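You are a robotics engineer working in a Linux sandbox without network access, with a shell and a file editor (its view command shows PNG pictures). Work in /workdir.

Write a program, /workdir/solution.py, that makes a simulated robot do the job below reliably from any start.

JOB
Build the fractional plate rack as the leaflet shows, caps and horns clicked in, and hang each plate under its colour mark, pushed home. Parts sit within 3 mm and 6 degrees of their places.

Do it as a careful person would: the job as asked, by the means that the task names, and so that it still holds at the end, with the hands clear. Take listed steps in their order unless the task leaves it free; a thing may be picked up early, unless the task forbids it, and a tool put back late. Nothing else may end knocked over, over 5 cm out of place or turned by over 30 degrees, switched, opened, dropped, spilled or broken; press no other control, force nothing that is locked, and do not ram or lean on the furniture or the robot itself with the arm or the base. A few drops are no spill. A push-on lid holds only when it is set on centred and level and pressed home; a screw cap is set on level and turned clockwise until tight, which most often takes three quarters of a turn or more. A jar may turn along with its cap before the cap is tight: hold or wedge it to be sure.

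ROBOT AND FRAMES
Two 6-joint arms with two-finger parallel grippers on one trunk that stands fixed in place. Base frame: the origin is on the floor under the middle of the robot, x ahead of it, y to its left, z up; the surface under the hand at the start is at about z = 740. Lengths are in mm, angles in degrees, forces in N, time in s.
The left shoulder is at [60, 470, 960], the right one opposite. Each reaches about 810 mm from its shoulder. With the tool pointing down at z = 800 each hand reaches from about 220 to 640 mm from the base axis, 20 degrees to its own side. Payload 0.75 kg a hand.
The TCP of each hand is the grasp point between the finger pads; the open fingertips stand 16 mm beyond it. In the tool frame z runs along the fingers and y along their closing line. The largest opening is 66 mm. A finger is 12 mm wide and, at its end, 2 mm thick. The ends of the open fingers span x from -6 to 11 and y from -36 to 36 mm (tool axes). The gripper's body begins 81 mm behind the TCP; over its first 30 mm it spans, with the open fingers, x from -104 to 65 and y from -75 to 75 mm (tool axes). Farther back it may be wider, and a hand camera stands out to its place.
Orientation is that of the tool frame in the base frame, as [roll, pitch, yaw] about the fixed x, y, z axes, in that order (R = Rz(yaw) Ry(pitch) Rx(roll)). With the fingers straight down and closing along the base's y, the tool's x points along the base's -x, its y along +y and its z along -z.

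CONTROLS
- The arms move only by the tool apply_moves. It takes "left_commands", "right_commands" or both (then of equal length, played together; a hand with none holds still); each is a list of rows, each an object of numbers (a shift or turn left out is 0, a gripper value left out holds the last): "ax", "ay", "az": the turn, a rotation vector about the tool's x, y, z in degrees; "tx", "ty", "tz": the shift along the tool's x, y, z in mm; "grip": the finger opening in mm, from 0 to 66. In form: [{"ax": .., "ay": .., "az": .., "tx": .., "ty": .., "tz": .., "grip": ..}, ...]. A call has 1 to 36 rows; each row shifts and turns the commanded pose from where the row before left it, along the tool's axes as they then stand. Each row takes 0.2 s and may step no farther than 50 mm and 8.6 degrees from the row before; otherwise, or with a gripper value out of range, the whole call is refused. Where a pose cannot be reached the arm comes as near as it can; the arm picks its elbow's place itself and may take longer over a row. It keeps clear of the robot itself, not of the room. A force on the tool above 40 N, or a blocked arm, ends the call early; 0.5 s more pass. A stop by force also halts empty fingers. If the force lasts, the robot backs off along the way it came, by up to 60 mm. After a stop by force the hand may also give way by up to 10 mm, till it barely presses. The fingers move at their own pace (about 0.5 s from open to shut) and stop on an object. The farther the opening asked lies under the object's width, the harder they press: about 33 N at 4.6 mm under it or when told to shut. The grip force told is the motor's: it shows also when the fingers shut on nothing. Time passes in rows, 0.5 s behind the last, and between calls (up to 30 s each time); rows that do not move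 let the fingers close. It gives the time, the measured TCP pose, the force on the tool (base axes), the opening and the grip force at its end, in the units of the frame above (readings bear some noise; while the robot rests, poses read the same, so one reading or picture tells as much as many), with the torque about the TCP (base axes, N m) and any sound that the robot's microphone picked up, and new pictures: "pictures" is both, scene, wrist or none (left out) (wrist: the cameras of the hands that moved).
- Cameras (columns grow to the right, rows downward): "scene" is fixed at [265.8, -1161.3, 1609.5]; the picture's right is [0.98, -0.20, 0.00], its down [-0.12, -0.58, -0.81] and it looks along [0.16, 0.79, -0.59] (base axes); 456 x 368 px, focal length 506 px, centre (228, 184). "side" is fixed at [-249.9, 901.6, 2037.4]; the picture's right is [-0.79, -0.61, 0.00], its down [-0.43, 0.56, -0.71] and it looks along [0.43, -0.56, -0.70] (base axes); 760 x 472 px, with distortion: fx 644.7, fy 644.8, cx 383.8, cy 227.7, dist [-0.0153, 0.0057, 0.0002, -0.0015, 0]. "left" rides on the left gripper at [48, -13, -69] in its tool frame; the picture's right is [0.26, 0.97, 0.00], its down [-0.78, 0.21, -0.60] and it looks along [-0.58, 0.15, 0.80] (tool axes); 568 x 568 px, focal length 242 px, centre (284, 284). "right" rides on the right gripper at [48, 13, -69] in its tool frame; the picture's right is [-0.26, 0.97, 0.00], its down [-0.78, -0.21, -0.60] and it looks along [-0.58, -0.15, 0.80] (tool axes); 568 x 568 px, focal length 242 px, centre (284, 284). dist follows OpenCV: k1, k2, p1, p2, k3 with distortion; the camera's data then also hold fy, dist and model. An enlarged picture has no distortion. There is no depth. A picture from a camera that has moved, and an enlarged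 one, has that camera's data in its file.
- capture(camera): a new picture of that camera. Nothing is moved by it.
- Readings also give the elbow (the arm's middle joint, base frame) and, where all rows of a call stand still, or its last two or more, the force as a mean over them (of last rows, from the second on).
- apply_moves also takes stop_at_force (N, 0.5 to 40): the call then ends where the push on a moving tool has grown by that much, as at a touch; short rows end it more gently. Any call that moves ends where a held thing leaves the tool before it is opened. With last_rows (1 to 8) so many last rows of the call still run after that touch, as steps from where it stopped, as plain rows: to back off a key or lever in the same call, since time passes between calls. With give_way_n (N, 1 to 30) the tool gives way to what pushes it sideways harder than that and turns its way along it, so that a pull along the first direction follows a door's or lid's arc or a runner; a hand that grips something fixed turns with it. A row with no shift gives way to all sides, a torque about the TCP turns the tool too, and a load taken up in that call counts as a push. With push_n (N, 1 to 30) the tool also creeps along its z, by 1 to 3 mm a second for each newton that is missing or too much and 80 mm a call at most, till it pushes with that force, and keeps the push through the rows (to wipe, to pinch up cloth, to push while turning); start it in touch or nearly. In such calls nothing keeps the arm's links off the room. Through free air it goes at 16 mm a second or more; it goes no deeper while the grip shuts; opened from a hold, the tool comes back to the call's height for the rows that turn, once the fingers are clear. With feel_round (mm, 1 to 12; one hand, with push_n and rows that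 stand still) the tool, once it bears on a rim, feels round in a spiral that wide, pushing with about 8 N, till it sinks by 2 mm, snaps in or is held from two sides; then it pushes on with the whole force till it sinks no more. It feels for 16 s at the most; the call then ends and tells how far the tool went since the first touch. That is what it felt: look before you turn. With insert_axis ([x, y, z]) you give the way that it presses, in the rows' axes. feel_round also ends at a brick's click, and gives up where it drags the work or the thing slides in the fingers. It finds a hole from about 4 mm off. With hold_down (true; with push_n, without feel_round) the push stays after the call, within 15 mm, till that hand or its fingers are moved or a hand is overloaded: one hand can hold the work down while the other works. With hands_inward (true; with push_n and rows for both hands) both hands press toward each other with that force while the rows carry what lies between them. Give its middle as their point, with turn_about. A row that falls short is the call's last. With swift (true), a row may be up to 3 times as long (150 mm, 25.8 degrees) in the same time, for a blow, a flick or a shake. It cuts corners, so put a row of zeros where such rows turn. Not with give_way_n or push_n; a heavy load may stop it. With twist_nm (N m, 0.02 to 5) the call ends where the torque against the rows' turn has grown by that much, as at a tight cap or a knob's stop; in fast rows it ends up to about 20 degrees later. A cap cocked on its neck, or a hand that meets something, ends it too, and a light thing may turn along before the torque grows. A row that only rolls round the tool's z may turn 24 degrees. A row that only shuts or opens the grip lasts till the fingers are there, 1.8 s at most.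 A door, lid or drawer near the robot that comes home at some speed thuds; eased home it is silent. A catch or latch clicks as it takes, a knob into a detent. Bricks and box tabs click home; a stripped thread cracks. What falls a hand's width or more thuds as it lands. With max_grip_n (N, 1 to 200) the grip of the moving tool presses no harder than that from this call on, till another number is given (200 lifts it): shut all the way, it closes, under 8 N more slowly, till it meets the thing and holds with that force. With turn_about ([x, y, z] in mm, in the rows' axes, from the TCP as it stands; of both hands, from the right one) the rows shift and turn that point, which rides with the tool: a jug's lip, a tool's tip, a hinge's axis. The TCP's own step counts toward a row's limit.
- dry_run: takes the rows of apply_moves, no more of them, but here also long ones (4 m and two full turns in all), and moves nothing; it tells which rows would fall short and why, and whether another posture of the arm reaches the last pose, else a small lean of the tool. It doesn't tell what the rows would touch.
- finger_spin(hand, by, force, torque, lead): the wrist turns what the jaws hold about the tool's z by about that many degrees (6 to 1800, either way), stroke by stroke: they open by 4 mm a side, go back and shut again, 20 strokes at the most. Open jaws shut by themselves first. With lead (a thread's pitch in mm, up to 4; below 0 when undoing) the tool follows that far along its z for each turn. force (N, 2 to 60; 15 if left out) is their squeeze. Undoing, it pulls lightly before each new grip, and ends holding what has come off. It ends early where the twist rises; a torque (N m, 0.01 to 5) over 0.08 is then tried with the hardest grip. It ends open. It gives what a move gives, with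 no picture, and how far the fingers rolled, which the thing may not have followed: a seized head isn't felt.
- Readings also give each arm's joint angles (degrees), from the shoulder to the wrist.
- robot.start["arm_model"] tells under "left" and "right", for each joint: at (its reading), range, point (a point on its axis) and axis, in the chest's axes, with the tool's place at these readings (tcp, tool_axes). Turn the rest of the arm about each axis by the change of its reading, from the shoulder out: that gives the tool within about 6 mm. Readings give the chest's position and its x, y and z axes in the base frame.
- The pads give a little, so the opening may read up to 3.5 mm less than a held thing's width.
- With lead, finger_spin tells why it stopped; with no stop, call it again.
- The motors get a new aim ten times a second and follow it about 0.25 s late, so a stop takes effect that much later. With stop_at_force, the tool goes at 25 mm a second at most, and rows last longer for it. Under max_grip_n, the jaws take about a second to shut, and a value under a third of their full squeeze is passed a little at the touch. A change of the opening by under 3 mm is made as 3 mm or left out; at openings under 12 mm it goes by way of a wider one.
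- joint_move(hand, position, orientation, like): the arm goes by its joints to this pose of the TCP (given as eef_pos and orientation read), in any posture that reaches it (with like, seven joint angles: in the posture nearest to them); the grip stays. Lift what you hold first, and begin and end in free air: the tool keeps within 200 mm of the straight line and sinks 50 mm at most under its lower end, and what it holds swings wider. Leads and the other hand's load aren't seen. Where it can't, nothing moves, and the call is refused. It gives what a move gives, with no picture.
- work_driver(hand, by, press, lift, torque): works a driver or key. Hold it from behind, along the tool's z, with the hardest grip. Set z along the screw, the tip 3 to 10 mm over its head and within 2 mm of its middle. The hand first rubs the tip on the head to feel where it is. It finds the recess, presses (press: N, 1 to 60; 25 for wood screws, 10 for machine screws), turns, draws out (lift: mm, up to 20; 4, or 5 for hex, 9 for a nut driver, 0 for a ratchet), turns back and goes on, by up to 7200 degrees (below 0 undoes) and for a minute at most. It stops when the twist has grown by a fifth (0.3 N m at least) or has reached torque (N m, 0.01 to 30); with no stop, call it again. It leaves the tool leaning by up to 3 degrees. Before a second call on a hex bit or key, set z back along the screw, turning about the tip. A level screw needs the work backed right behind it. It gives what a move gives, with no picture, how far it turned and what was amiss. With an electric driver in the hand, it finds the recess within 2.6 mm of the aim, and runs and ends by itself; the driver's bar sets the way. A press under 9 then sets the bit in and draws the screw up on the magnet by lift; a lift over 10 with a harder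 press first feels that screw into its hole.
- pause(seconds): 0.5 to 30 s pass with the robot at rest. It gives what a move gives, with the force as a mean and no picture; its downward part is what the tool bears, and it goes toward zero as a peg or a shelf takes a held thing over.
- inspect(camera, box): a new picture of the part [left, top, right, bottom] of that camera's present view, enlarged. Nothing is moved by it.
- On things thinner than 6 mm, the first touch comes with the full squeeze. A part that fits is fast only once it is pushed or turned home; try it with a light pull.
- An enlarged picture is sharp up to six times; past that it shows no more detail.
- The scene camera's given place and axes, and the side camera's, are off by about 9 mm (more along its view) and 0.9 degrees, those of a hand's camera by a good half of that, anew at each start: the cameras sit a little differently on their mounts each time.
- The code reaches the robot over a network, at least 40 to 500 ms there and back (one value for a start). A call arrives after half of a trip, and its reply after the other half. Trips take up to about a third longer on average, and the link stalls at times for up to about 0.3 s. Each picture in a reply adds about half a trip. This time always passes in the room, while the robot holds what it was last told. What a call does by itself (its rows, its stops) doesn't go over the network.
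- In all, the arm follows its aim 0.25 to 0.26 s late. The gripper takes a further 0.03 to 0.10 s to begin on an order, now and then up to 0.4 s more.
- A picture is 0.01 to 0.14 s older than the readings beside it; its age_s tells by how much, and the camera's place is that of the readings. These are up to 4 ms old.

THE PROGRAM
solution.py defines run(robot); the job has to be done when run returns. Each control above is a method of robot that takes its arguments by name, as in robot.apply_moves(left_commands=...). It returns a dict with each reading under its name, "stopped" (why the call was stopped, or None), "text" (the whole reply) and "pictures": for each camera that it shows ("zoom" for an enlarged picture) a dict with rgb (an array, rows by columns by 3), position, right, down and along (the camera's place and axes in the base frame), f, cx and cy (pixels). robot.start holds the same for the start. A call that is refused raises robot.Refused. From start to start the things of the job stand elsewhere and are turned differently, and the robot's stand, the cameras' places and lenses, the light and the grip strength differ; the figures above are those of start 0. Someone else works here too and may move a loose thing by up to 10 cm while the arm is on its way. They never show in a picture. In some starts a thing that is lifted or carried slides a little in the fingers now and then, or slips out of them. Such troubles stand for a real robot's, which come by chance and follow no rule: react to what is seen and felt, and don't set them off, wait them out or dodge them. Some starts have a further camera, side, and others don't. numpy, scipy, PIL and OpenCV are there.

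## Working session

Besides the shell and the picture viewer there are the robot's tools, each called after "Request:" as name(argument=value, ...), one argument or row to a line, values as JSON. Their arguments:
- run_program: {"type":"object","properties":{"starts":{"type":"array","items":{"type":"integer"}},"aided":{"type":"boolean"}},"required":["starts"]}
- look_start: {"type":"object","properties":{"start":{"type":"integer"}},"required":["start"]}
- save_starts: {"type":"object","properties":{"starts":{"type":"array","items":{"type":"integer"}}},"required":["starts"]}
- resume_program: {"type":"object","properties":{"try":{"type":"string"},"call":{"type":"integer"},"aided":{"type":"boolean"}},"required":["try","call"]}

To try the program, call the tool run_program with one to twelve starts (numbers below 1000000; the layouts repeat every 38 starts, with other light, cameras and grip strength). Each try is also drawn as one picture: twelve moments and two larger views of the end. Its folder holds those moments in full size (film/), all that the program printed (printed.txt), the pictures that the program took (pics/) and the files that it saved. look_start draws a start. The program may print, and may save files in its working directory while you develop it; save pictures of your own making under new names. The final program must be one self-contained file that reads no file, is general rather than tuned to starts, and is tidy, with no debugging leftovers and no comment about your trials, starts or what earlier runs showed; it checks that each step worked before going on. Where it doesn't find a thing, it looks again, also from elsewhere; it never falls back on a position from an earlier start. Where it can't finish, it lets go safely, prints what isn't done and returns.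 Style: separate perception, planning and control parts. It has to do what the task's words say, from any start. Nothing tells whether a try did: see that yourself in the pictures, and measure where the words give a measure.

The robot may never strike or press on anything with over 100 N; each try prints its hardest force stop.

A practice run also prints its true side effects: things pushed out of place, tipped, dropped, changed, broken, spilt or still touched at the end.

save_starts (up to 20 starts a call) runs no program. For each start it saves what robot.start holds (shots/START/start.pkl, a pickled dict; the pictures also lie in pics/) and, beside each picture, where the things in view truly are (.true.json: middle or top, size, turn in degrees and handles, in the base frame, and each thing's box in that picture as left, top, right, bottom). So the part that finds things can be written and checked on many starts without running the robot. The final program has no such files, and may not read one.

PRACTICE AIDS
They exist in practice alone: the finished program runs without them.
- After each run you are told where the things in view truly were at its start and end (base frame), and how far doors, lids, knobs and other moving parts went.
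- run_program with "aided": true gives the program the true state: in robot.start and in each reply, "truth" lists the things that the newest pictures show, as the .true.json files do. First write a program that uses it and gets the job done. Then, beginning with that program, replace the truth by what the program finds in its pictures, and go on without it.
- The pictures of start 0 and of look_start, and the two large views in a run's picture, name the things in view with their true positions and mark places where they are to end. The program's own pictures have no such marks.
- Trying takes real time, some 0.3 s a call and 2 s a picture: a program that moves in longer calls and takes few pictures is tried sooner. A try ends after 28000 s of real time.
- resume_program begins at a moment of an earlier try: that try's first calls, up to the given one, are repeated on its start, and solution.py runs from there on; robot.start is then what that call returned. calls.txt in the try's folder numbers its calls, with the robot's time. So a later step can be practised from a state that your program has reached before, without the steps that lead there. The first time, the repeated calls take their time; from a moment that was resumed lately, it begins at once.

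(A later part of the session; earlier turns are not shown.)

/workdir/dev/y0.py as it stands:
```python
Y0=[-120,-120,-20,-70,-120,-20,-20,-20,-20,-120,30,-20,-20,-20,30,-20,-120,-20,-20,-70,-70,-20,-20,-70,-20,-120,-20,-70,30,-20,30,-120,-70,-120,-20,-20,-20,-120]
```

```bash
cd /workdir && cat parts/50_control.py parts/70_handling.py
```

```text
# ======================================================================================
# Control: moving one arm and its fingers
# ======================================================================================

class Trouble(Exception):
    """A step has not gone as planned."""


class Missing(Trouble):
    """A part is not where it was thought to be."""


class Link:
    """The robot's controls, and the clicks that its replies have told of."""

    def __init__(self, robot):
        self.robot, self.start, self.sounds = robot, robot.start, []

    def call(self, control, **arguments):
        try:
            reply = getattr(self.robot, control)(**arguments)
        except self.robot.Refused as refusal:
            raise Trouble(f'a call was refused: {refusal}') from refusal
        self.sounds += re.findall('snap|pop', ' '.join(re.findall('heard: .*', reply['text'])))
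        return reply

    def has_heard(self, sound):
        """Whether a sound has come since this was last asked."""
        heard = sound in self.sounds
        self.sounds = [other for other in self.sounds if other != sound]
        return heard


class Arm:
    """One arm.  Poses given to it and by it are true poses of the tool in the base frame."""

    ROW_SHIFT, ROW_TURN, MOST_ROWS = 38.0, 7 * DEG, 36
    RUN_UP, MOST_GIVE, LASTING, WAIST_TORQUE = 7.0, 7.0, 8.0, 9400.0

    def __init__(self, link, side):
        self.link, self.side = link, side
        self._read(link.start)
        self.mount = inverse(forward(side, self.q)) @ given_camera(link.start['pictures'][side])
        self.eye = self.mount
        self.calibration, self.drive = Calibration(side), Drive(side, self.q)
        self.held = self.hold = self.grasp = self.twin = None

    def _read(self, reply):
        axes = Rotation.from_euler('xyz', reply[f'{self.side}_orientation'], degrees=True).as_matrix()
        self.q = backward(self.side, pose(reply[f'{self.side}_eef_pos'], axes))
        self.opening, self.force = reply[f'{self.side}_grip_width'], np.array(reply[f'{self.side}_wrist_force'])
        self.reply = reply

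    def _call(self, rows):
        """Plays rows; false if the call was stopped, which makes both arms' commands the measured poses."""
        before, reply = self.q, self.link.call('apply_moves', **{f'{self.side}_commands': rows})
        for arm in (self, self.twin):
            arm._read(reply)
            if reply['stopped']:
                arm.drive.restart(arm.q, 3.0)
        self.calibration.travelled(abs(self.q - before).sum())
        for arm in (self, self.twin):
            arm._mind_load()
        return not reply['stopped']

    def _mind_load(self):
        part = self.held
        if part:
            part.pose = self.tool @ self.hold
            if self.opening < self.grasp.width / 2 or f'({self.side} hand): the held thing left' in self.reply['text']:
                self.forget()
                self.line(backed(self.tool, 30))
                raise Missing(f'the {part.kind} has slipped from the fingers')

    @property
    def tool(self):
        return self.calibration.tool(self.q)

    @property
    def hand(self):
        return Body('hand', hand_solids(max(self.opening, 0.0)), self.tool)

    def recalibrate(self, camera, covariance):
        self.calibration.learn(self.q, self.eye, camera, covariance)
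        if self.held:
            self.held.pose = self.tool @ self.hold

    def _straight(self, start, goal):
        """The joint path along a straight line."""
        way = difference(goal, start)
        count = int(np.linalg.norm(way[:3]) / 10 + np.linalg.norm(way[3:]) / (4 * DEG)) + 1
        path = [self.calibration.joints(moved(start, way * k / count)) for k in range(count + 1)]
        if any(q is None for q in path) or abs(np.diff(path, axis=0)).max() > 40 * DEG:
            raise Trouble(f'the {self.side} arm cannot follow the line')
        return path

    def _timed(self, corners, pace):
        """A joint path cut into rows, eased in and out."""
        dense = sampled(corners)
        tools = [forward(self.side, q) for q in dense]
        steps = np.array([difference(b, a) for a, b in zip(tools, tools[1:])])
        length = np.r_[0, np.cumsum(1e-6 + np.maximum.reduce([
            np.linalg.norm(steps[:, :3], axis=1) / self.ROW_SHIFT, np.linalg.norm(steps[:, 3:], axis=1) / self.ROW_TURN,
            abs(np.diff(dense, axis=0)).max(1) / (1.5 * self.ROW_TURN)]))] / pace
        speed = np.ones(int(length[-1] + 2.5))
        speed[0], speed[-2:] = 0.5, (0.5, 0.2)
        times = np.cumsum(speed) * length[-1] / speed.sum()
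        return np.array([np.interp(times, length, angles) for angles in dense.T]).T

    def _play(self, path, grip=None):
        """Takes the joints along a path that is cut into rows; false if that was stopped."""
        rows = self.drive.moving(np.vstack([self.q, path]))
        if grip is not None:
            rows[0]['grip'] = grip
        return all(self._call(rows[first:first + self.MOST_ROWS]) for first in range(0, len(rows), self.MOST_ROWS))

    def follow(self, *legs, pace=1.0, grip=None, touching=False):
        """Goes along joint paths, and back the same way if it meets something hard.

        `touching` says that the hand or its load may end on something.
        """
        start, path = self.q, np.vstack([self._timed(leg, pace) for leg in legs])
        if not self._play(path, grip):
            passed = path[:np.linalg.norm(path - self.q, axis=1).argmin()]
            self._play(self._timed([self.q, *passed[::-1], start], pace))
            raise Trouble(f'the {self.side} arm has met something')
        if not touching and 'out of reach' not in self.reply['text']:
            self.drive.learn(self.q)

    def line(self, *goals, pace=0.5, grip=None, touching=False):
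        legs = [self._straight(start, goal) for start, goal in zip([self.tool, *goals], goals)]
        self.follow(*legs, pace=pace, grip=grip, touching=touching)

    def miss(self, goal, direction, points=(TIP,)):
        """The farthest that any of some points of the tool's frame lies from its goal, mainly across a direction."""
        gaps = apply(goal, points) - apply(self.tool, points)
        return np.linalg.norm(gaps - 0.6 * np.outer(gaps @ direction, direction), axis=1).max()

    def settle(self, goal, direction, tolerance, points=(TIP,), tries=4):
        """Comes up to a pose in free air along a direction, so that the joints' play is taken up for going on."""
        for _ in range(tries):
            behind = (goal[:3, 3] - self.tool[:3, 3]) @ direction
            self.line(*([shifted(goal, -self.RUN_UP * direction)] if behind < self.RUN_UP else []), goal)
            if self.miss(goal, direction, points) < tolerance:
                break

    def grip(self, opening):
        self._call([{'grip': opening}])

    def exert(self, point, *forces):
        """Has the tool, held up where it is, exert some forces in turn at one of its points; the last one stays."""
        if np.any(forces) or self.drive.pressed.any():
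            self._call([row for force in forces for row in self.drive.pressing(self.q, point, force)])

    def _bearable(self, point, force):
        """A force at a point, with as much added sideways as keeps its torque within what the waist can give."""
        lever = point - SHOULDERS[self.side]
        torque = np.cross(lever, force)[2]
        return force - EY * (torque - np.clip(torque, -self.WAIST_TORQUE, self.WAIST_TORQUE)) / lever[0]

    def push(self, point, direction, forces, steady=None):
        """Presses on a point with one force after the other, till something snaps or gives way.

        Each is eased within its call, since the robot gives up a command that stays far from its joints.
        `steady` is called to take up the other hand's part in this again after a stop.
        """
        start, point = self.tool, apply(inverse(self.tool), point)
        for force in forces:
            if steady and self.reply['stopped']:
                steady()
            full = self._bearable(apply(start, point), force * direction)
            self.exert(point, full, full, full, min(force, self.LASTING) * direction)
            given = np.linalg.norm(apply(self.tool, point) - apply(start, point))
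            if 'snap' in self.link.sounds or given > self.MOST_GIVE:
                break
        self.exert(point, np.zeros(3))

    def take(self, part, grasp):
        self.held, self.hold, self.grasp = part, inverse(self.tool) @ part.pose, grasp
        self.drive.bear((apply(self.hold, part.solids[0].centre), WEIGHTS[part.kind] * EZ))

    def forget(self):
        self.held = None
        self.drive.bear(None)

    def release(self, opening):
        self.forget()
        self.grip(opening)


# ======================================================================================
# Handling: the two arms at work, guided by the cameras
# ======================================================================================

class Worker:
    """Picks parts up, passes them on, lines them up, puts them down and presses them."""

    HOLD_DOWN = 18.0
    LOOKOUTS = ((330, 260), (330, 450), (480, 330), (300, 160))

    def __init__(self, robot):
        self.link = Link(robot)
        self.arms = {side: Arm(self.link, side) for side in SHOULDERS}
        self.arms['left'].twin, self.arms['right'].twin = self.arms['right'], self.arms['left']
        self.sight = Sight(self.link, self.arms)
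        self.scene = self.planner = None

    def holder(self, part):
        return next((arm for arm in self.arms.values() if arm.held is part), None)

    @staticmethod
    def rest_posture(arm, x=330.0, y=450.0):
        return backward(arm.side, pointing([x, y * np.sign(SHOULDERS[arm.side][1]), 1010], leaning((EY, -10)), EY))

    def survey(self):
        """Finds the kit, first from one pair of lookouts and then from others."""
        for lookout in self.LOOKOUTS:
            for arm in self.arms.values():
                arm.follow([arm.q, self.rest_posture(arm, *lookout)], grip=66)
                if arm.eye is arm.mount:
                    self.sight.find_eye(arm)
            if self.sight.find_kit():
                self.scene, self.planner = self.sight.scene, Planner(self.sight.scene, self.arms)
                return
        raise Trouble('the kit is nowhere to be seen')

    def find(self, part, guesses=()):
        """Looks for a part where it may well be and then all over the table, from one lookout after the other."""
        for lookout in (None, *self.LOOKOUTS):
            for arm in self.arms.values():
                if lookout:
                    self.travel(arm, self.rest_posture(arm, *lookout), 66)
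            views = self.sight.overview()
            if (guesses and self.sight.locate(part, guesses, list(views.values()), spread(4, 5))
                    or self.sight.search(part, views)):
                part.way_out = LIFTS[part.kind] * EZ
                return
        raise Trouble(f'the {part.kind} is nowhere to be seen')

    def travel(self, arm, goal, grip=None, onward=()):
        """Goes to a posture by a free route; an empty other hand makes way for that and for the onward poses."""
        other = arm.twin
        corners = self.planner.route(arm, goal, max(arm.opening, grip or 0), other if other.held else None)
        postures = [q for q in (*sampled(corners, 8 * DEG), *map(arm.calibration.joints, onward)) if q is not None]
        if not other.held and arms_gap(arm, postures, other, other.q) < Planner.ARMS_GAP:
            other.follow(self.planner.route(other, self.rest_posture(other), other.opening))
        arm.follow(corners, grip=grip)

    def travel_to(self, arm, tool, grip=None, onward=()):
        goal = arm.calibration.joints(tool)
        if goal is None:
            raise Trouble(f'the {arm.side} arm cannot reach there')
        self.travel(arm, goal, grip, onward)

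    def watch(self, arm, part, where, onward=()):
        """Has the other hand's camera watch a part in some pose; gives that camera's name, or None if it cannot."""
        other, skin = arm.twin, SKINS[part.kind]
        postures = [q for q in (arm.q, *map(arm.calibration.joints, onward)) if q is not None]
        goal = self.planner.lookout(other, apply(where, skin[::len(skin) // 25]), arm, postures,
                                    (330, 390) if part.kind == 'panel' else (240, 300, 360))
        if goal is None:
            return None
        if abs(goal - other.q).max() > DEG or other.opening < 60:
            other.follow(self.planner.route(other, goal, 66, arm), grip=66)
        return other.side

    def views_of(self, part, arm, watcher):
        """A part as the hand's own camera sees it, and enlarged as the watching one does."""
        views = [self.sight.look(arm.side)]
        if watcher:
            size = 2 * part.solids[0].radius + 90
            views.append(self.sight.look(watcher, cube(apply(part.pose, part.solids[0].centre), size)))
        return views

    def grasp(self, part, plan):
        """Closes a hand on a part, looking at it afresh from two distances before the fingers go round it."""
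        arm, grasp, tool = plan.arm, plan.grasp, plan.tools[0]
        relative, opening, part.firm = inverse(part.pose) @ tool, min(grasp.width + APPROACH_PLAY, 66), False
        self.travel_to(arm, backed(tool, grasp.depth + STANDOFF), opening, [tool])
        for shift, turn, back in ((4, 5, grasp.depth + 2), (1.5, 2, 0)):
            prior = spread([shift, shift, shift if self.holder(part) else 1],
                           [1, 2, turn / 3 if part.kind == 'panel' else turn])
            if not self.sight.measure(part, [self.sight.look(arm.side)], prior):
                arm.line(backed(tool, grasp.depth + STANDOFF))
                raise Missing(f'the {part.kind} is no longer where it was')
            part.pose = most_alike(part.kind, part.pose, tool @ inverse(relative))
            arm.settle(backed(part.pose @ relative, back), tool[:3, 2], 1.6 if back == 0 else 2.5)
        arm.grip(0)
        if not grasp.width - 3.5 < arm.opening < grasp.width + 2.5:
            arm.grip(opening)
            arm.line(backed(arm.tool, grasp.depth + STANDOFF))
            raise Missing(f'the fingers did not close on the {part.kind}')
        arm.take(part, grasp)

    def pick_up(self, part, plan):
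        self.grasp(part, plan)
        plan.arm.line(shifted(plan.arm.tool, part.way_out))

    def measure_load(self, arm, watcher):
        """Finds how the part lies in the hand."""
        part = arm.held
        views = self.views_of(part, arm, watcher)
        part.pose = arm.tool @ pinched(part.kind, arm.grasp, arm.hold)
        for scale in (1, 3):
            if self.sight.measure(part, views, scale ** 2 * spread([2.5, 0.25, 2.5], [2.5, 5, 2], arm.tool[:3, :3]),
                                  apply(arm.tool, TIP)):
                arm.hold = inverse(arm.tool) @ part.pose
                return
        raise Trouble(f'the {part.kind} is not to be seen in the hand')

    @staticmethod
    def tool_for(arm, goal):
        """The pose of the tool that puts its load at a goal."""
        return most_alike(arm.held.kind, goal, arm.held.pose) @ inverse(arm.hold)

    def line_up(self, arm, watcher, goal, direction, points, tolerance):
        """Brings some points of the load, by sight and along a direction, to where they lie in a goal pose."""
        for _ in range(3):
            self.measure_load(arm, watcher)
            tool, in_hand = self.tool_for(arm, goal), apply(arm.hold, points)
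            if arm.miss(tool, direction, in_hand) < 10:
                break
            arm.line(shifted(tool, -arm.RUN_UP * direction))
        arm.settle(tool, direction, tolerance, in_hand)

    def carry(self, plan, place):
        """Carries the load to where its way in begins; gives the camera that watches there."""
        arm, tool = plan.arm, plan.tools[-1]
        self.travel_to(arm, shifted(tool, -place.way_in), onward=[tool])
        return self.watch(arm, arm.held, shifted(place.pose, -place.way_in / 2), [tool])

    def let_go(self, arm):
        arm.release(min(arm.grasp.width + RELEASE_PLAY, 66))
        arm.line(backed(arm.tool, arm.grasp.depth + STANDOFF))

    def hand_over(self, giver, place):
        """Passes the load to the other hand, so that that one can bring it to a Place."""
        part, taker = giver.held, giver.twin
        offer, plan = self.planner.handover(giver, taker, place)
        taken = inverse(offer @ giver.hold) @ plan.tools[0]
        self.travel_to(giver, offer)
        self.measure_load(giver, None)
        self.grasp(part, plan._replace(tools=[part.pose @ taken]))
        self.let_go(giver)

    def put_down(self, arm, onward):
        """Sets the load on the table, so that it can be taken anew to a Place."""
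        part = arm.held
        place, plan = self.planner.stopover(part, onward, partial(self.planner.placing, arm))
        if place is None:
            raise Trouble(f'the {part.kind} cannot be brought to its place')
        watcher = self.carry(plan, place)
        self.line_up(arm, watcher, shifted(place.pose, 8 * EZ), -EZ, np.zeros((1, 3)), 3)
        arm.line(self.tool_for(arm, place.pose), pace=0.2, touching=True)
        self.let_go(arm)
        part.pose, part.way_out = most_alike(part.kind, place.pose, part.pose), -place.way_in

    def _touch(self, plan, way_in):
        """Brings shut fingertips along their way in to where a plan has them press; gives where they came from."""
        (arm, tool), direction = plan, unit(way_in)
        start = shifted(tool, -way_in)
        self.travel_to(arm, shifted(start, -15 * direction), 0, [tool])
        self.sight.look(arm.side)
        arm.settle(start, direction, 1.5)
        arm.line(shifted(tool, direction), pace=0.25, touching=True)
        return shifted(start, -15 * direction)

    def press(self, part, tools, way_in, forces):
        """Pushes a part with shut fingertips to the best of some poses, and then with some forces; gives the arm."""
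        plan = self.planner.press(part, tools, way_in)[1]
        if plan is None:
            raise Trouble(f'neither hand can press the {part.kind}')
        arm, start = plan[0], self._touch(plan, way_in)
        arm.push(apply(arm.tool, TIP), unit(way_in), forces)
        arm.line(start)
        return arm

    @contextmanager
    def holding_down(self, busy, spots):
        """Has the other hand press down meanwhile, on the best of some spots given for each of some bodies."""
        plan = min((self.planner.press(body, touches(each, -EZ, 70), -15 * EZ, busy)
                    for body, each in spots.items()), key=lambda pair: pair[0])[1]
        if plan is None:
            yield None
            return
        arm, start = plan[0], self._touch(plan, -15 * EZ)
        steady = partial(arm.exert, TIP, -self.HOLD_DOWN * EZ)
        steady()
        try:
            yield steady
        finally:
            arm.exert(TIP, np.zeros(3))
            arm.line(start)
```

```bash
cd /workdir && cat parts/80_job.py; cat dev/plan.py
```

```text
# ======================================================================================
# The job: the leaflet's steps
# ======================================================================================

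CLICK_FORCES, NUDGE = (17, 21, 25, 29), (6, 8)


class Caught(Trouble):
    """A part has not gone in, but is still in the hand."""


class Step:
    """One part to be brought to its seat.  The subclasses say where that is and how the part goes in."""

    kind, clicks = None, False
    NEAR, TILT = 1.8, 4 * DEG
    SHORT, SEATED = (0, 5, 10), (2, 3)

    def __init__(self, worker, name):
        self.worker, self.name, self.part, self.origin = worker, name, None, None
        self.inserted = self.clicked = False

    @property
    def frame(self):
        return self.worker.scene.base.pose

    def direction(self, axis):
        return self.frame[:3, :3] @ axis

    def offset(self):
        """How far the part lies from its seat, along the rack's axes, and by how much it is turned."""
        way = difference(self.part.pose, most_alike(self.kind, self.seat, self.part.pose))
        return way[:3] @ self.frame[:3, :3], np.linalg.norm(way[3:])

    def fetch(self):
        """Gets a fitting part into a hand that can put it in; gives the plan for that."""
        worker = self.worker
        for _ in range(3):
            if not (self.part and worker.holder(self.part)):
                free = [part for part in worker.scene.parts if part.kind == self.kind and not part.built]
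                self.part, plan = worker.planner.picking(free, self.place)
                self.origin = self.part.pose
                worker.pick_up(self.part, plan)
            arm = worker.holder(self.part)
            plan = worker.planner.placing(arm, self.place)
            if plan.arm:
                return plan
            (worker.hand_over if self.kind in ROUND else worker.put_down)(arm, self.place)
        raise Trouble(f'the {self.kind} cannot be brought to its place')

    def attempt(self):
        """Goes on with the step from where it stands; true if the part is then seen in its seat."""
        worker = self.worker
        if self.inserted:
            arm = self.press()
        else:
            plan = self.fetch()
            arm, watcher = plan.arm, worker.carry(plan, self.place)
            worker.link.has_heard('snap')
            try:
                self.insert(arm, watcher)
            except Trouble:
                if arm.held:
                    self.back_out(arm)
                raise
            worker.let_go(arm)
            self.inserted = True
            if self.kind in RINGS:
                return False
        self.clicked |= worker.link.has_heard('snap')
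        return self.check(arm, worker.watch(arm, self.part, self.seat))

    def recover(self):
        """Finds out where the rack and the part are after a trouble."""
        worker, part = self.worker, self.part
        worker.sight.follow_rack()
        if part and not worker.holder(part):
            guesses = [guess for guess in (self.origin, *self.nearly_seated())
                       if np.linalg.norm(guess[:2, 3] - part.position[:2]) < 50]
            worker.find(part, guesses)
            self.inserted = self.is_inserted()

    def nearly_seated(self):
        seat = most_alike(self.kind, self.seat, self.part.pose)
        return [shifted(seat, -back * unit(self.place.way_in)) for back in self.SHORT]

    def is_inserted(self):
        shift, turn = self.offset()
        inward = unit(self.place.way_in) @ self.frame[:3, :3]
        return np.linalg.norm(np.cross(shift, inward)) < 5 and -shift @ inward < self.SHORT[-1] + 2 and turn < 25 * DEG

    def lead(self, arm, *poses):
        """Leads the held part slowly through some poses, in which it may touch the rack."""
        arm.line(*(self.worker.tool_for(arm, goal) for goal in poses), pace=0.2, touching=True)

    def back_out(self, arm):
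        place = self.place
        out = -unit(place.way_in)
        arm.line(shifted(arm.tool, out * (np.linalg.norm(place.way_in) - (self.part.position - place.pose[:3, 3]) @ out)))

    def check(self, arm, watcher):
        part, seat = self.part, most_alike(self.kind, self.seat, self.part.pose)
        part.pose, guesses = seat, self.nearly_seated()
        if not self.worker.sight.locate(part, guesses, self.worker.views_of(part, arm, watcher), spread(*self.SEATED)):
            raise Missing(f'the {self.kind} is not to be seen in its place')
        if self.is_seated():
            part.pose, part.built, part.firm = seat, True, True
        return part.built

    def is_seated(self):
        shift, turn = self.offset()
        return np.linalg.norm(shift) < self.NEAR and turn < self.TILT and self.clicked >= self.clicks

    def feel_in(self, arm, inward, depth, across):
        """Leads the held part into a fit of some depth; where it bears on the rim, sways it across till it sinks."""
        seated = self.worker.tool_for(arm, self.seat)
        sways = [[0 * EX]] + [[self.direction(s * wide * axis) for s in (-1, 1, 0)] for wide in (2, 3.5) for axis in across]
        for sway in sways:
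            arm.line(*(shifted(seated, aside) for aside in sway), pace=0.1, touching=True)
            if (seated[:3, 3] - arm.tool[:3, 3]) @ inward < depth - 4:
                return
        raise Caught(f'the {self.kind} has caught on its way in')


class PanelStep(Step):
    """The panel slides down between the posts."""

    kind = 'panel'
    CORNERS = np.array([(0, s * PANEL_HALF, 0) for s in SIDES])
    NEAR = 2.5

    @property
    def seat(self):
        return self.frame @ pose([0, 0, BASE_TOP])

    @property
    def place(self):
        return Place(self.seat, -(POST_TOP - BASE_TOP + 16) * EZ)

    def insert(self, arm, watcher):
        """One corner goes in first and finds its post's web, which leaves all the play for the other."""
        end = np.sign(SHOULDERS[arm.side][1])

        def slanted(first, second, gap):
            tilt = rot(EX * end * (first - second) / (2 * PANEL_HALF))
            return self.frame @ pose([0, end * (1 - gap), POST_TOP + (first + second) / 2], tilt)

        self.worker.line_up(arm, watcher, slanted(5, 20, 4), -EZ, self.CORNERS, 1.3)
        self.lead(arm, slanted(-6, 9, 4), slanted(-6, 9, -0.5))
        self.lead(arm, slanted(-7, 3, -0.5))
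        self.lead(arm, slanted(-12, -6, -0.5), slanted(-22, -22, 0.5))
        self.worker.measure_load(arm, watcher)
        if apply(arm.held.pose, self.CORNERS)[:, 2].max() > TABLE_Z + POST_TOP - 8:
            raise Caught('the panel has caught on a post')
        self.lead(arm, shifted(self.seat, -2 * EZ))

    def press(self):
        top = apply(self.seat, PANEL_HEIGHT * EZ)
        return self.worker.press(self.part, touches([(0, top)], -EZ, 140), -(self.offset()[0][2] + 15) * EZ, NUDGE)


class CapStep(Step):
    """A cap goes astride a post and clicks."""

    kind, clicks = 'cap', True
    FEET = np.array([(s * 12.5, 0, CAP_TOP - CAP_HEIGHT) for s in SIDES])
    FORCES = (20, 25, 28)

    def __init__(self, worker, name, y):
        super().__init__(worker, name)
        self.y = y

    @property
    def seat(self):
        return self.frame @ pose([0, self.y, POST_TOP + 1])

    @property
    def place(self):
        return Place(self.seat, -28 * EZ)

    def slanted(self, tilt, gap, height):
        """The pose that has the near leg's foot some way before the post and above its top."""
        foot = pose([-POST_HALF - gap, self.y, POST_TOP + height], rot(-tilt * DEG * EY))
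        return self.frame @ foot @ pose(-self.FEET[0])

    def insert(self, arm, watcher):
        """The near leg goes down first and finds the post, which leaves all the play for the far one."""
        self.worker.line_up(arm, watcher, self.slanted(18, 3.5, 4), -EZ, self.FEET, 1.5)
        self.lead(arm, self.slanted(18, 3.5, -4.5), self.slanted(18, -1.5, -4.5))
        self.lead(arm, self.slanted(8, -1.5, -5.5), self.slanted(0, 1, -8))
        for force in self.FORCES:
            self.worker.measure_load(arm, watcher)
            if self.offset()[0][2] > 6:
                raise Caught('the cap has caught on the post')
            self.centre(arm)
            arm.push(self.part.position, -EZ, [force])
            if 'snap' in self.worker.link.sounds:
                return

    def centre(self, arm):
        """Sets the cap down on the middle of the post, since nothing guides it along the panel."""
        aim = shifted(self.seat, -0.5 * EZ)
        for _ in range(5):
            self.lead(arm, shifted(aim, 4 * EZ), aim)
            aside = self.offset()[0][1]
            if abs(aside) < 0.8:
                return
            aim = shifted(aim, self.direction(-0.5 * aside * EY))

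    def press(self):
        top = apply(self.seat, CAP_TOP * EZ)
        return self.worker.press(self.part, touches([(0, top)], -EZ, 40), -20 * EZ, self.FORCES[1:])


class HornStep(Step):
    """A horn's peg goes into a hole of the panel and clicks, while the other hand keeps the rack from sliding."""

    kind, clicks = 'horn', True
    ENDS = np.array([(-HORN_LENGTH / 4, 0, 0), (HORN_LENGTH / 2 + PEG_LENGTH, 0, 0)])
    WIDEST = 475.0

    def __init__(self, worker, name, mark):
        super().__init__(worker, name)
        self.y = MARKS[mark]

    @property
    def seat(self):
        return self.frame @ pose([PANEL_FACE - HORN_LENGTH / 2, self.y, BASE_TOP + HOLE_HEIGHT])

    @property
    def place(self):
        """An arm's waist can only push the horn home if that lies not too far to its side."""
        sides = [side for side, shoulder in SHOULDERS.items() if abs(self.seat[1, 3] - shoulder[1]) < self.WIDEST]
        return Place(self.seat, self.direction((PEG_LENGTH + 16) * EX), sides=sides)

    def spots(self):
        """Where the rack can be held down; the nearer to the end that is pushed, the better."""
        def spot(point):
            return abs(point[1] - 1.6 * self.y) / 25, apply(self.frame, point)

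        scene = self.worker.scene
        tops = {cap: apply(inverse(self.frame) @ cap.pose, CAP_TOP * EZ) for cap in scene.rack() if cap.kind == 'cap'}
        return {scene.base: [spot([-68, y, BASE_TOP]) for y in range(-180, 181, 30)],
                **{cap: [spot(top)] for cap, top in tops.items()}}

    def insert(self, arm, watcher):
        inward = self.direction(EX)
        self.worker.line_up(arm, watcher, shifted(self.seat, -(PEG_LENGTH + 4) * inward), inward, self.ENDS, 1.2)
        with self.worker.holding_down(arm, self.spots()) as steady:
            self.feel_in(arm, inward, PEG_LENGTH, [EY, EZ])
            arm.push(apply(arm.held.pose, HORN_LENGTH / 2 * EX), unit(inward - 0.1 * EZ), CLICK_FORCES, steady)
        if 'snap' not in self.worker.link.sounds:
            raise Caught('the horn has not clicked in')
        self.worker.sight.follow_rack()

    def press(self):
        nose, inward = apply(self.seat, -HORN_LENGTH / 2 * EX), self.direction(EX)
        return self.worker.press(self.part, touches([(0, nose)], inward, 140), 22 * inward, NUDGE)


class RingStep(Step):
    """A bumper or a plate is hung on a horn, in front of what hangs there, and pushed home."""

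    SHORT = (-4, 0, 4, 9, 14, 20, 26, 32, 38)
    SEATED = ([2, 0.8, 0.8], [0.1, 1.5, 2])

    def __init__(self, worker, name, kind, mark, stack):
        super().__init__(worker, name)
        self.kind, self.ring, self.y = kind, RINGS[kind], MARKS[mark]
        self.free = HORN_LENGTH - stack
        self.hung = min(self.ring.thickness + 8, self.free - 13)

    def on_horn(self, past, above=0.0):
        """The pose that has the ring's far face some way past the horn's nose."""
        return self.frame @ pose([PANEL_FACE - HORN_LENGTH + past - self.ring.thickness / 2, self.y,
                                  BASE_TOP + HOLE_HEIGHT + above])

    def past(self):
        return self.free + self.offset()[0][0]

    @property
    def seat(self):
        return self.on_horn(self.free, HORN_RADIUS - self.ring.bore)

    @property
    def place(self):
        return Place(self.on_horn(self.hung), self.direction((self.hung + 12) * EX))

    def insert(self, arm, watcher):
        """The ring goes on by short stages, so that it presses but lightly if it catches."""
        self.worker.line_up(arm, watcher, self.threading(arm, -4), self.direction(EX), np.zeros((1, 3)), 1.2)
        for past in np.r_[np.linspace(4, self.hung + 1, 3), self.hung + 5]:
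            self.lead(arm, self.threading(arm, past))
            if self.past() > self.hung - 2:
                self.lead(arm, self.on_horn(self.past(), HORN_RADIUS - self.ring.bore))
                return
            if self.past() < past - 7:
                break
        raise Caught(f'the {self.kind} has caught on the horn')

    def threading(self, arm, past):
        """The pose some way on the horn in which the ring slides best.

        It keeps the fingertips off the horn.  The ring is also held toward the arm's side and up,
        since friction then bends the arm so as to ease it; on the other side it would lock.
        """
        tips = apply(arm.tool, np.linspace(*FINGER[:2], 5)) - self.part.position
        axis = self.part.pose[:3, 0]
        inmost = min(tips - np.outer(tips @ axis, axis), key=np.linalg.norm)
        easing = np.interp(past, [0, 12], [1.3, 3.0]) * unit([0, np.sign(SHOULDERS[arm.side][1]), 0.5])
        return shifted(self.on_horn(past), easing + unit(inmost) * max(self.ring.bore - np.linalg.norm(inmost), 0) / 2)

    def is_seated(self):
        (deep, _, _), turn = self.offset()
        if deep > 0.6 * self.ring.thickness:
            raise Missing(f'the {self.kind} is not on its horn')
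        return deep > -self.NEAR and turn < self.TILT

    def press(self):
        way_in = self.direction((self.free - self.past() + 10) * EX)
        self.part.pose = most_alike(self.kind, self.seat, self.part.pose)
        face = self.on_horn(self.free - self.ring.thickness / 2)
        return self.worker.press(self.part, touches_along_horn(face), way_in, NUDGE)


class Job:
    """The leaflet's steps in their order."""

    TRIES = 8

    def __init__(self, worker):
        self.worker = worker
        self.steps = [PanelStep(worker, 'the panel')]
        self.steps += [CapStep(worker, f'the {side} cap', y) for side, y in (('left', POST_Y), ('right', -POST_Y))]
        self.steps += [HornStep(worker, f'the horn under the {mark} mark', mark)
                       for mark in ('white', 'orange', 'teal')]
        self.steps += [RingStep(worker, f'the bumper under the {mark} mark', 'bumper', mark, 0) for mark in MARKS]
        for mark, count in (('orange', 4), ('teal', 4), ('white', 2)):
            self.steps += [RingStep(worker, f'{mark} plate {k + 1}', mark, mark,
                                    RINGS['bumper'].thickness + k * RINGS[mark].thickness) for k in range(count)]

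    def prepare(self):
        worker = self.worker
        worker.survey()
        worker.find(worker.scene.parts[0])
        for _ in range(2):
            cap = Part('cap', np.eye(4))
            worker.find(cap)
            worker.scene.parts.append(cap)

    def do(self, step):
        troubled = False
        for _ in range(self.TRIES):
            try:
                if troubled:
                    step.recover()
                    troubled = False
                if step.attempt():
                    return
            except Trouble as trouble:
                print(f'{step.name}: {trouble}')
                troubled = True
        raise Trouble(f'{step.name} could not be put in')


def run(robot):
    job = Job(Worker(robot))
    job.prepare()
    for step in job.steps:
        job.do(step)
from g import *
from y0 import Y0
import time,json,glob,os
class R: pass
def setup(s):
    r=R();r.start=pickle.load(open(f'/workdir/shots/{s}/start.pkl','rb'));w=Worker(r)
    sc=Scene(pose([490,Y0[s],740]));T={}
    for f in glob.glob(f'/workdir/shots/{s}/**/*.true.json',recursive=True):
        j=json.load(open(f))
        for t in (j if isinstance(j,list) else j.get('things',j)): T[(t['name'],tuple(round(x) for x in t['centre']))]=t
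    for t in T.values():
        if 'cap' in t['name']: sc.parts.append(Part('cap',on_table(*t['centre'][:2],t['yaw']*DEG,11)))
        if 'panel' in t['name'] and t['tilt']==90: sc.parts[0].pose=on_table(*t['centre'][:2],(t['yaw']+90)*DEG,t['centre'][2]-790)
    w.scene=w.sight.scene=sc;w.planner=Planner(sc,w.arms)
    for a in w.arms.values(): a.q=w.rest_posture(a)
    return w
def qs(arm,T): return ','.join(str(int(round(v))) for v in arm.calibration.joints(T)[2:]/DEG)+'z'+','.join(f'{v:.1f}' for v in T[:3,2])
def show(t):
    if t.arm is None: return 'NONE'
    return f'{t.cost:.1f} {t.arm.side[0]} w{t.grasp.width:.0f} '+' '.join(qs(t.arm,T) for T in t.tools)
def hold(part,t):
    a=t.arm;a.q=a.calibration.joints(t.tools[0]);a.opening=t.grasp.width;a.take(part,t.grasp);return a
def dry(s,upto=19,verbose=True):
    w=setup(s);pl=w.planner;job=Job(w);out=[]
    for k,st in enumerate(job.steps[:upto]):
        t0=time.time();free=[p for p in w.scene.parts if p.kind==st.kind and not p.built]
        part,t=pl.picking(free,st.place);txt=show(t);a=hold(part,t);t=pl.placing(a,st.place)
        if not t.arm:
            try:
                if st.kind in ROUND:
                    T,t=pl.handover(a,a.twin,st.place);txt+=' HANDOVER '+qs(a,T)+' > '+show(t);a.held=None;part.pose=T@a.hold
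                    t=pl.placing(hold(part,t),st.place);t.arm.held=None
                else:
                    p,t=pl.stopover(part,st.place,partial(pl.placing,a));txt+=f' STOPOVER {p.pose[:3,3]} '+show(t);part.pose=p.pose;t=pl.transfer(part,[place_of(part),st.place])
                txt+=' > '+show(t)
            except Trouble as e: txt+=' NONE '+str(e);t=NO_TRANSFER
        a.held=None
        st.part=part
        if t.arm and st.kind=='horn':
            a=t.arm;a.opening=47;a.q=a.calibration.joints(shifted(t.tools[-1],[-15,0,0]));part.pose=shifted(st.seat,[-15,0,0])
            c,p=min((pl.press(b,touches(e,-EZ,70),-15*EZ,a) for b,e in st.spots().items()),key=lambda x:x[0])
            txt+=' BRACE '+(f'{c:.1f} {(apply(p[1],TIP)-w.scene.base.position).round()} {qs(*p)} gap{arms_gap(p[0],[p[0].calibration.joints(p[1])],a,a.q,True):.0f}' if p else 'NONE')
        part.pose=st.seat;part.built=True
        if st.kind in RINGS and (st.free>44 or st.kind=="white"):
            c,p=pl.press(part,touches_along_horn(st.on_horn(st.free-st.ring.thickness/2)),28*EX);txt+=' PRESS '+(f'{c:.1f} {p[0].side[0]} {qs(*p)}' if p else 'NONE')
        if verbose or 'NONE' in txt or 'OVER' in txt: print(' ',s,k,st.kind,txt,f'{time.time()-t0:.0f}s',flush=True)
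if __name__=='__main__':
    for s in sys.argv[1:]: print('start',s,Y0[int(s)]);dry(int(s),int(os.environ.get('UPTO',19)))
```

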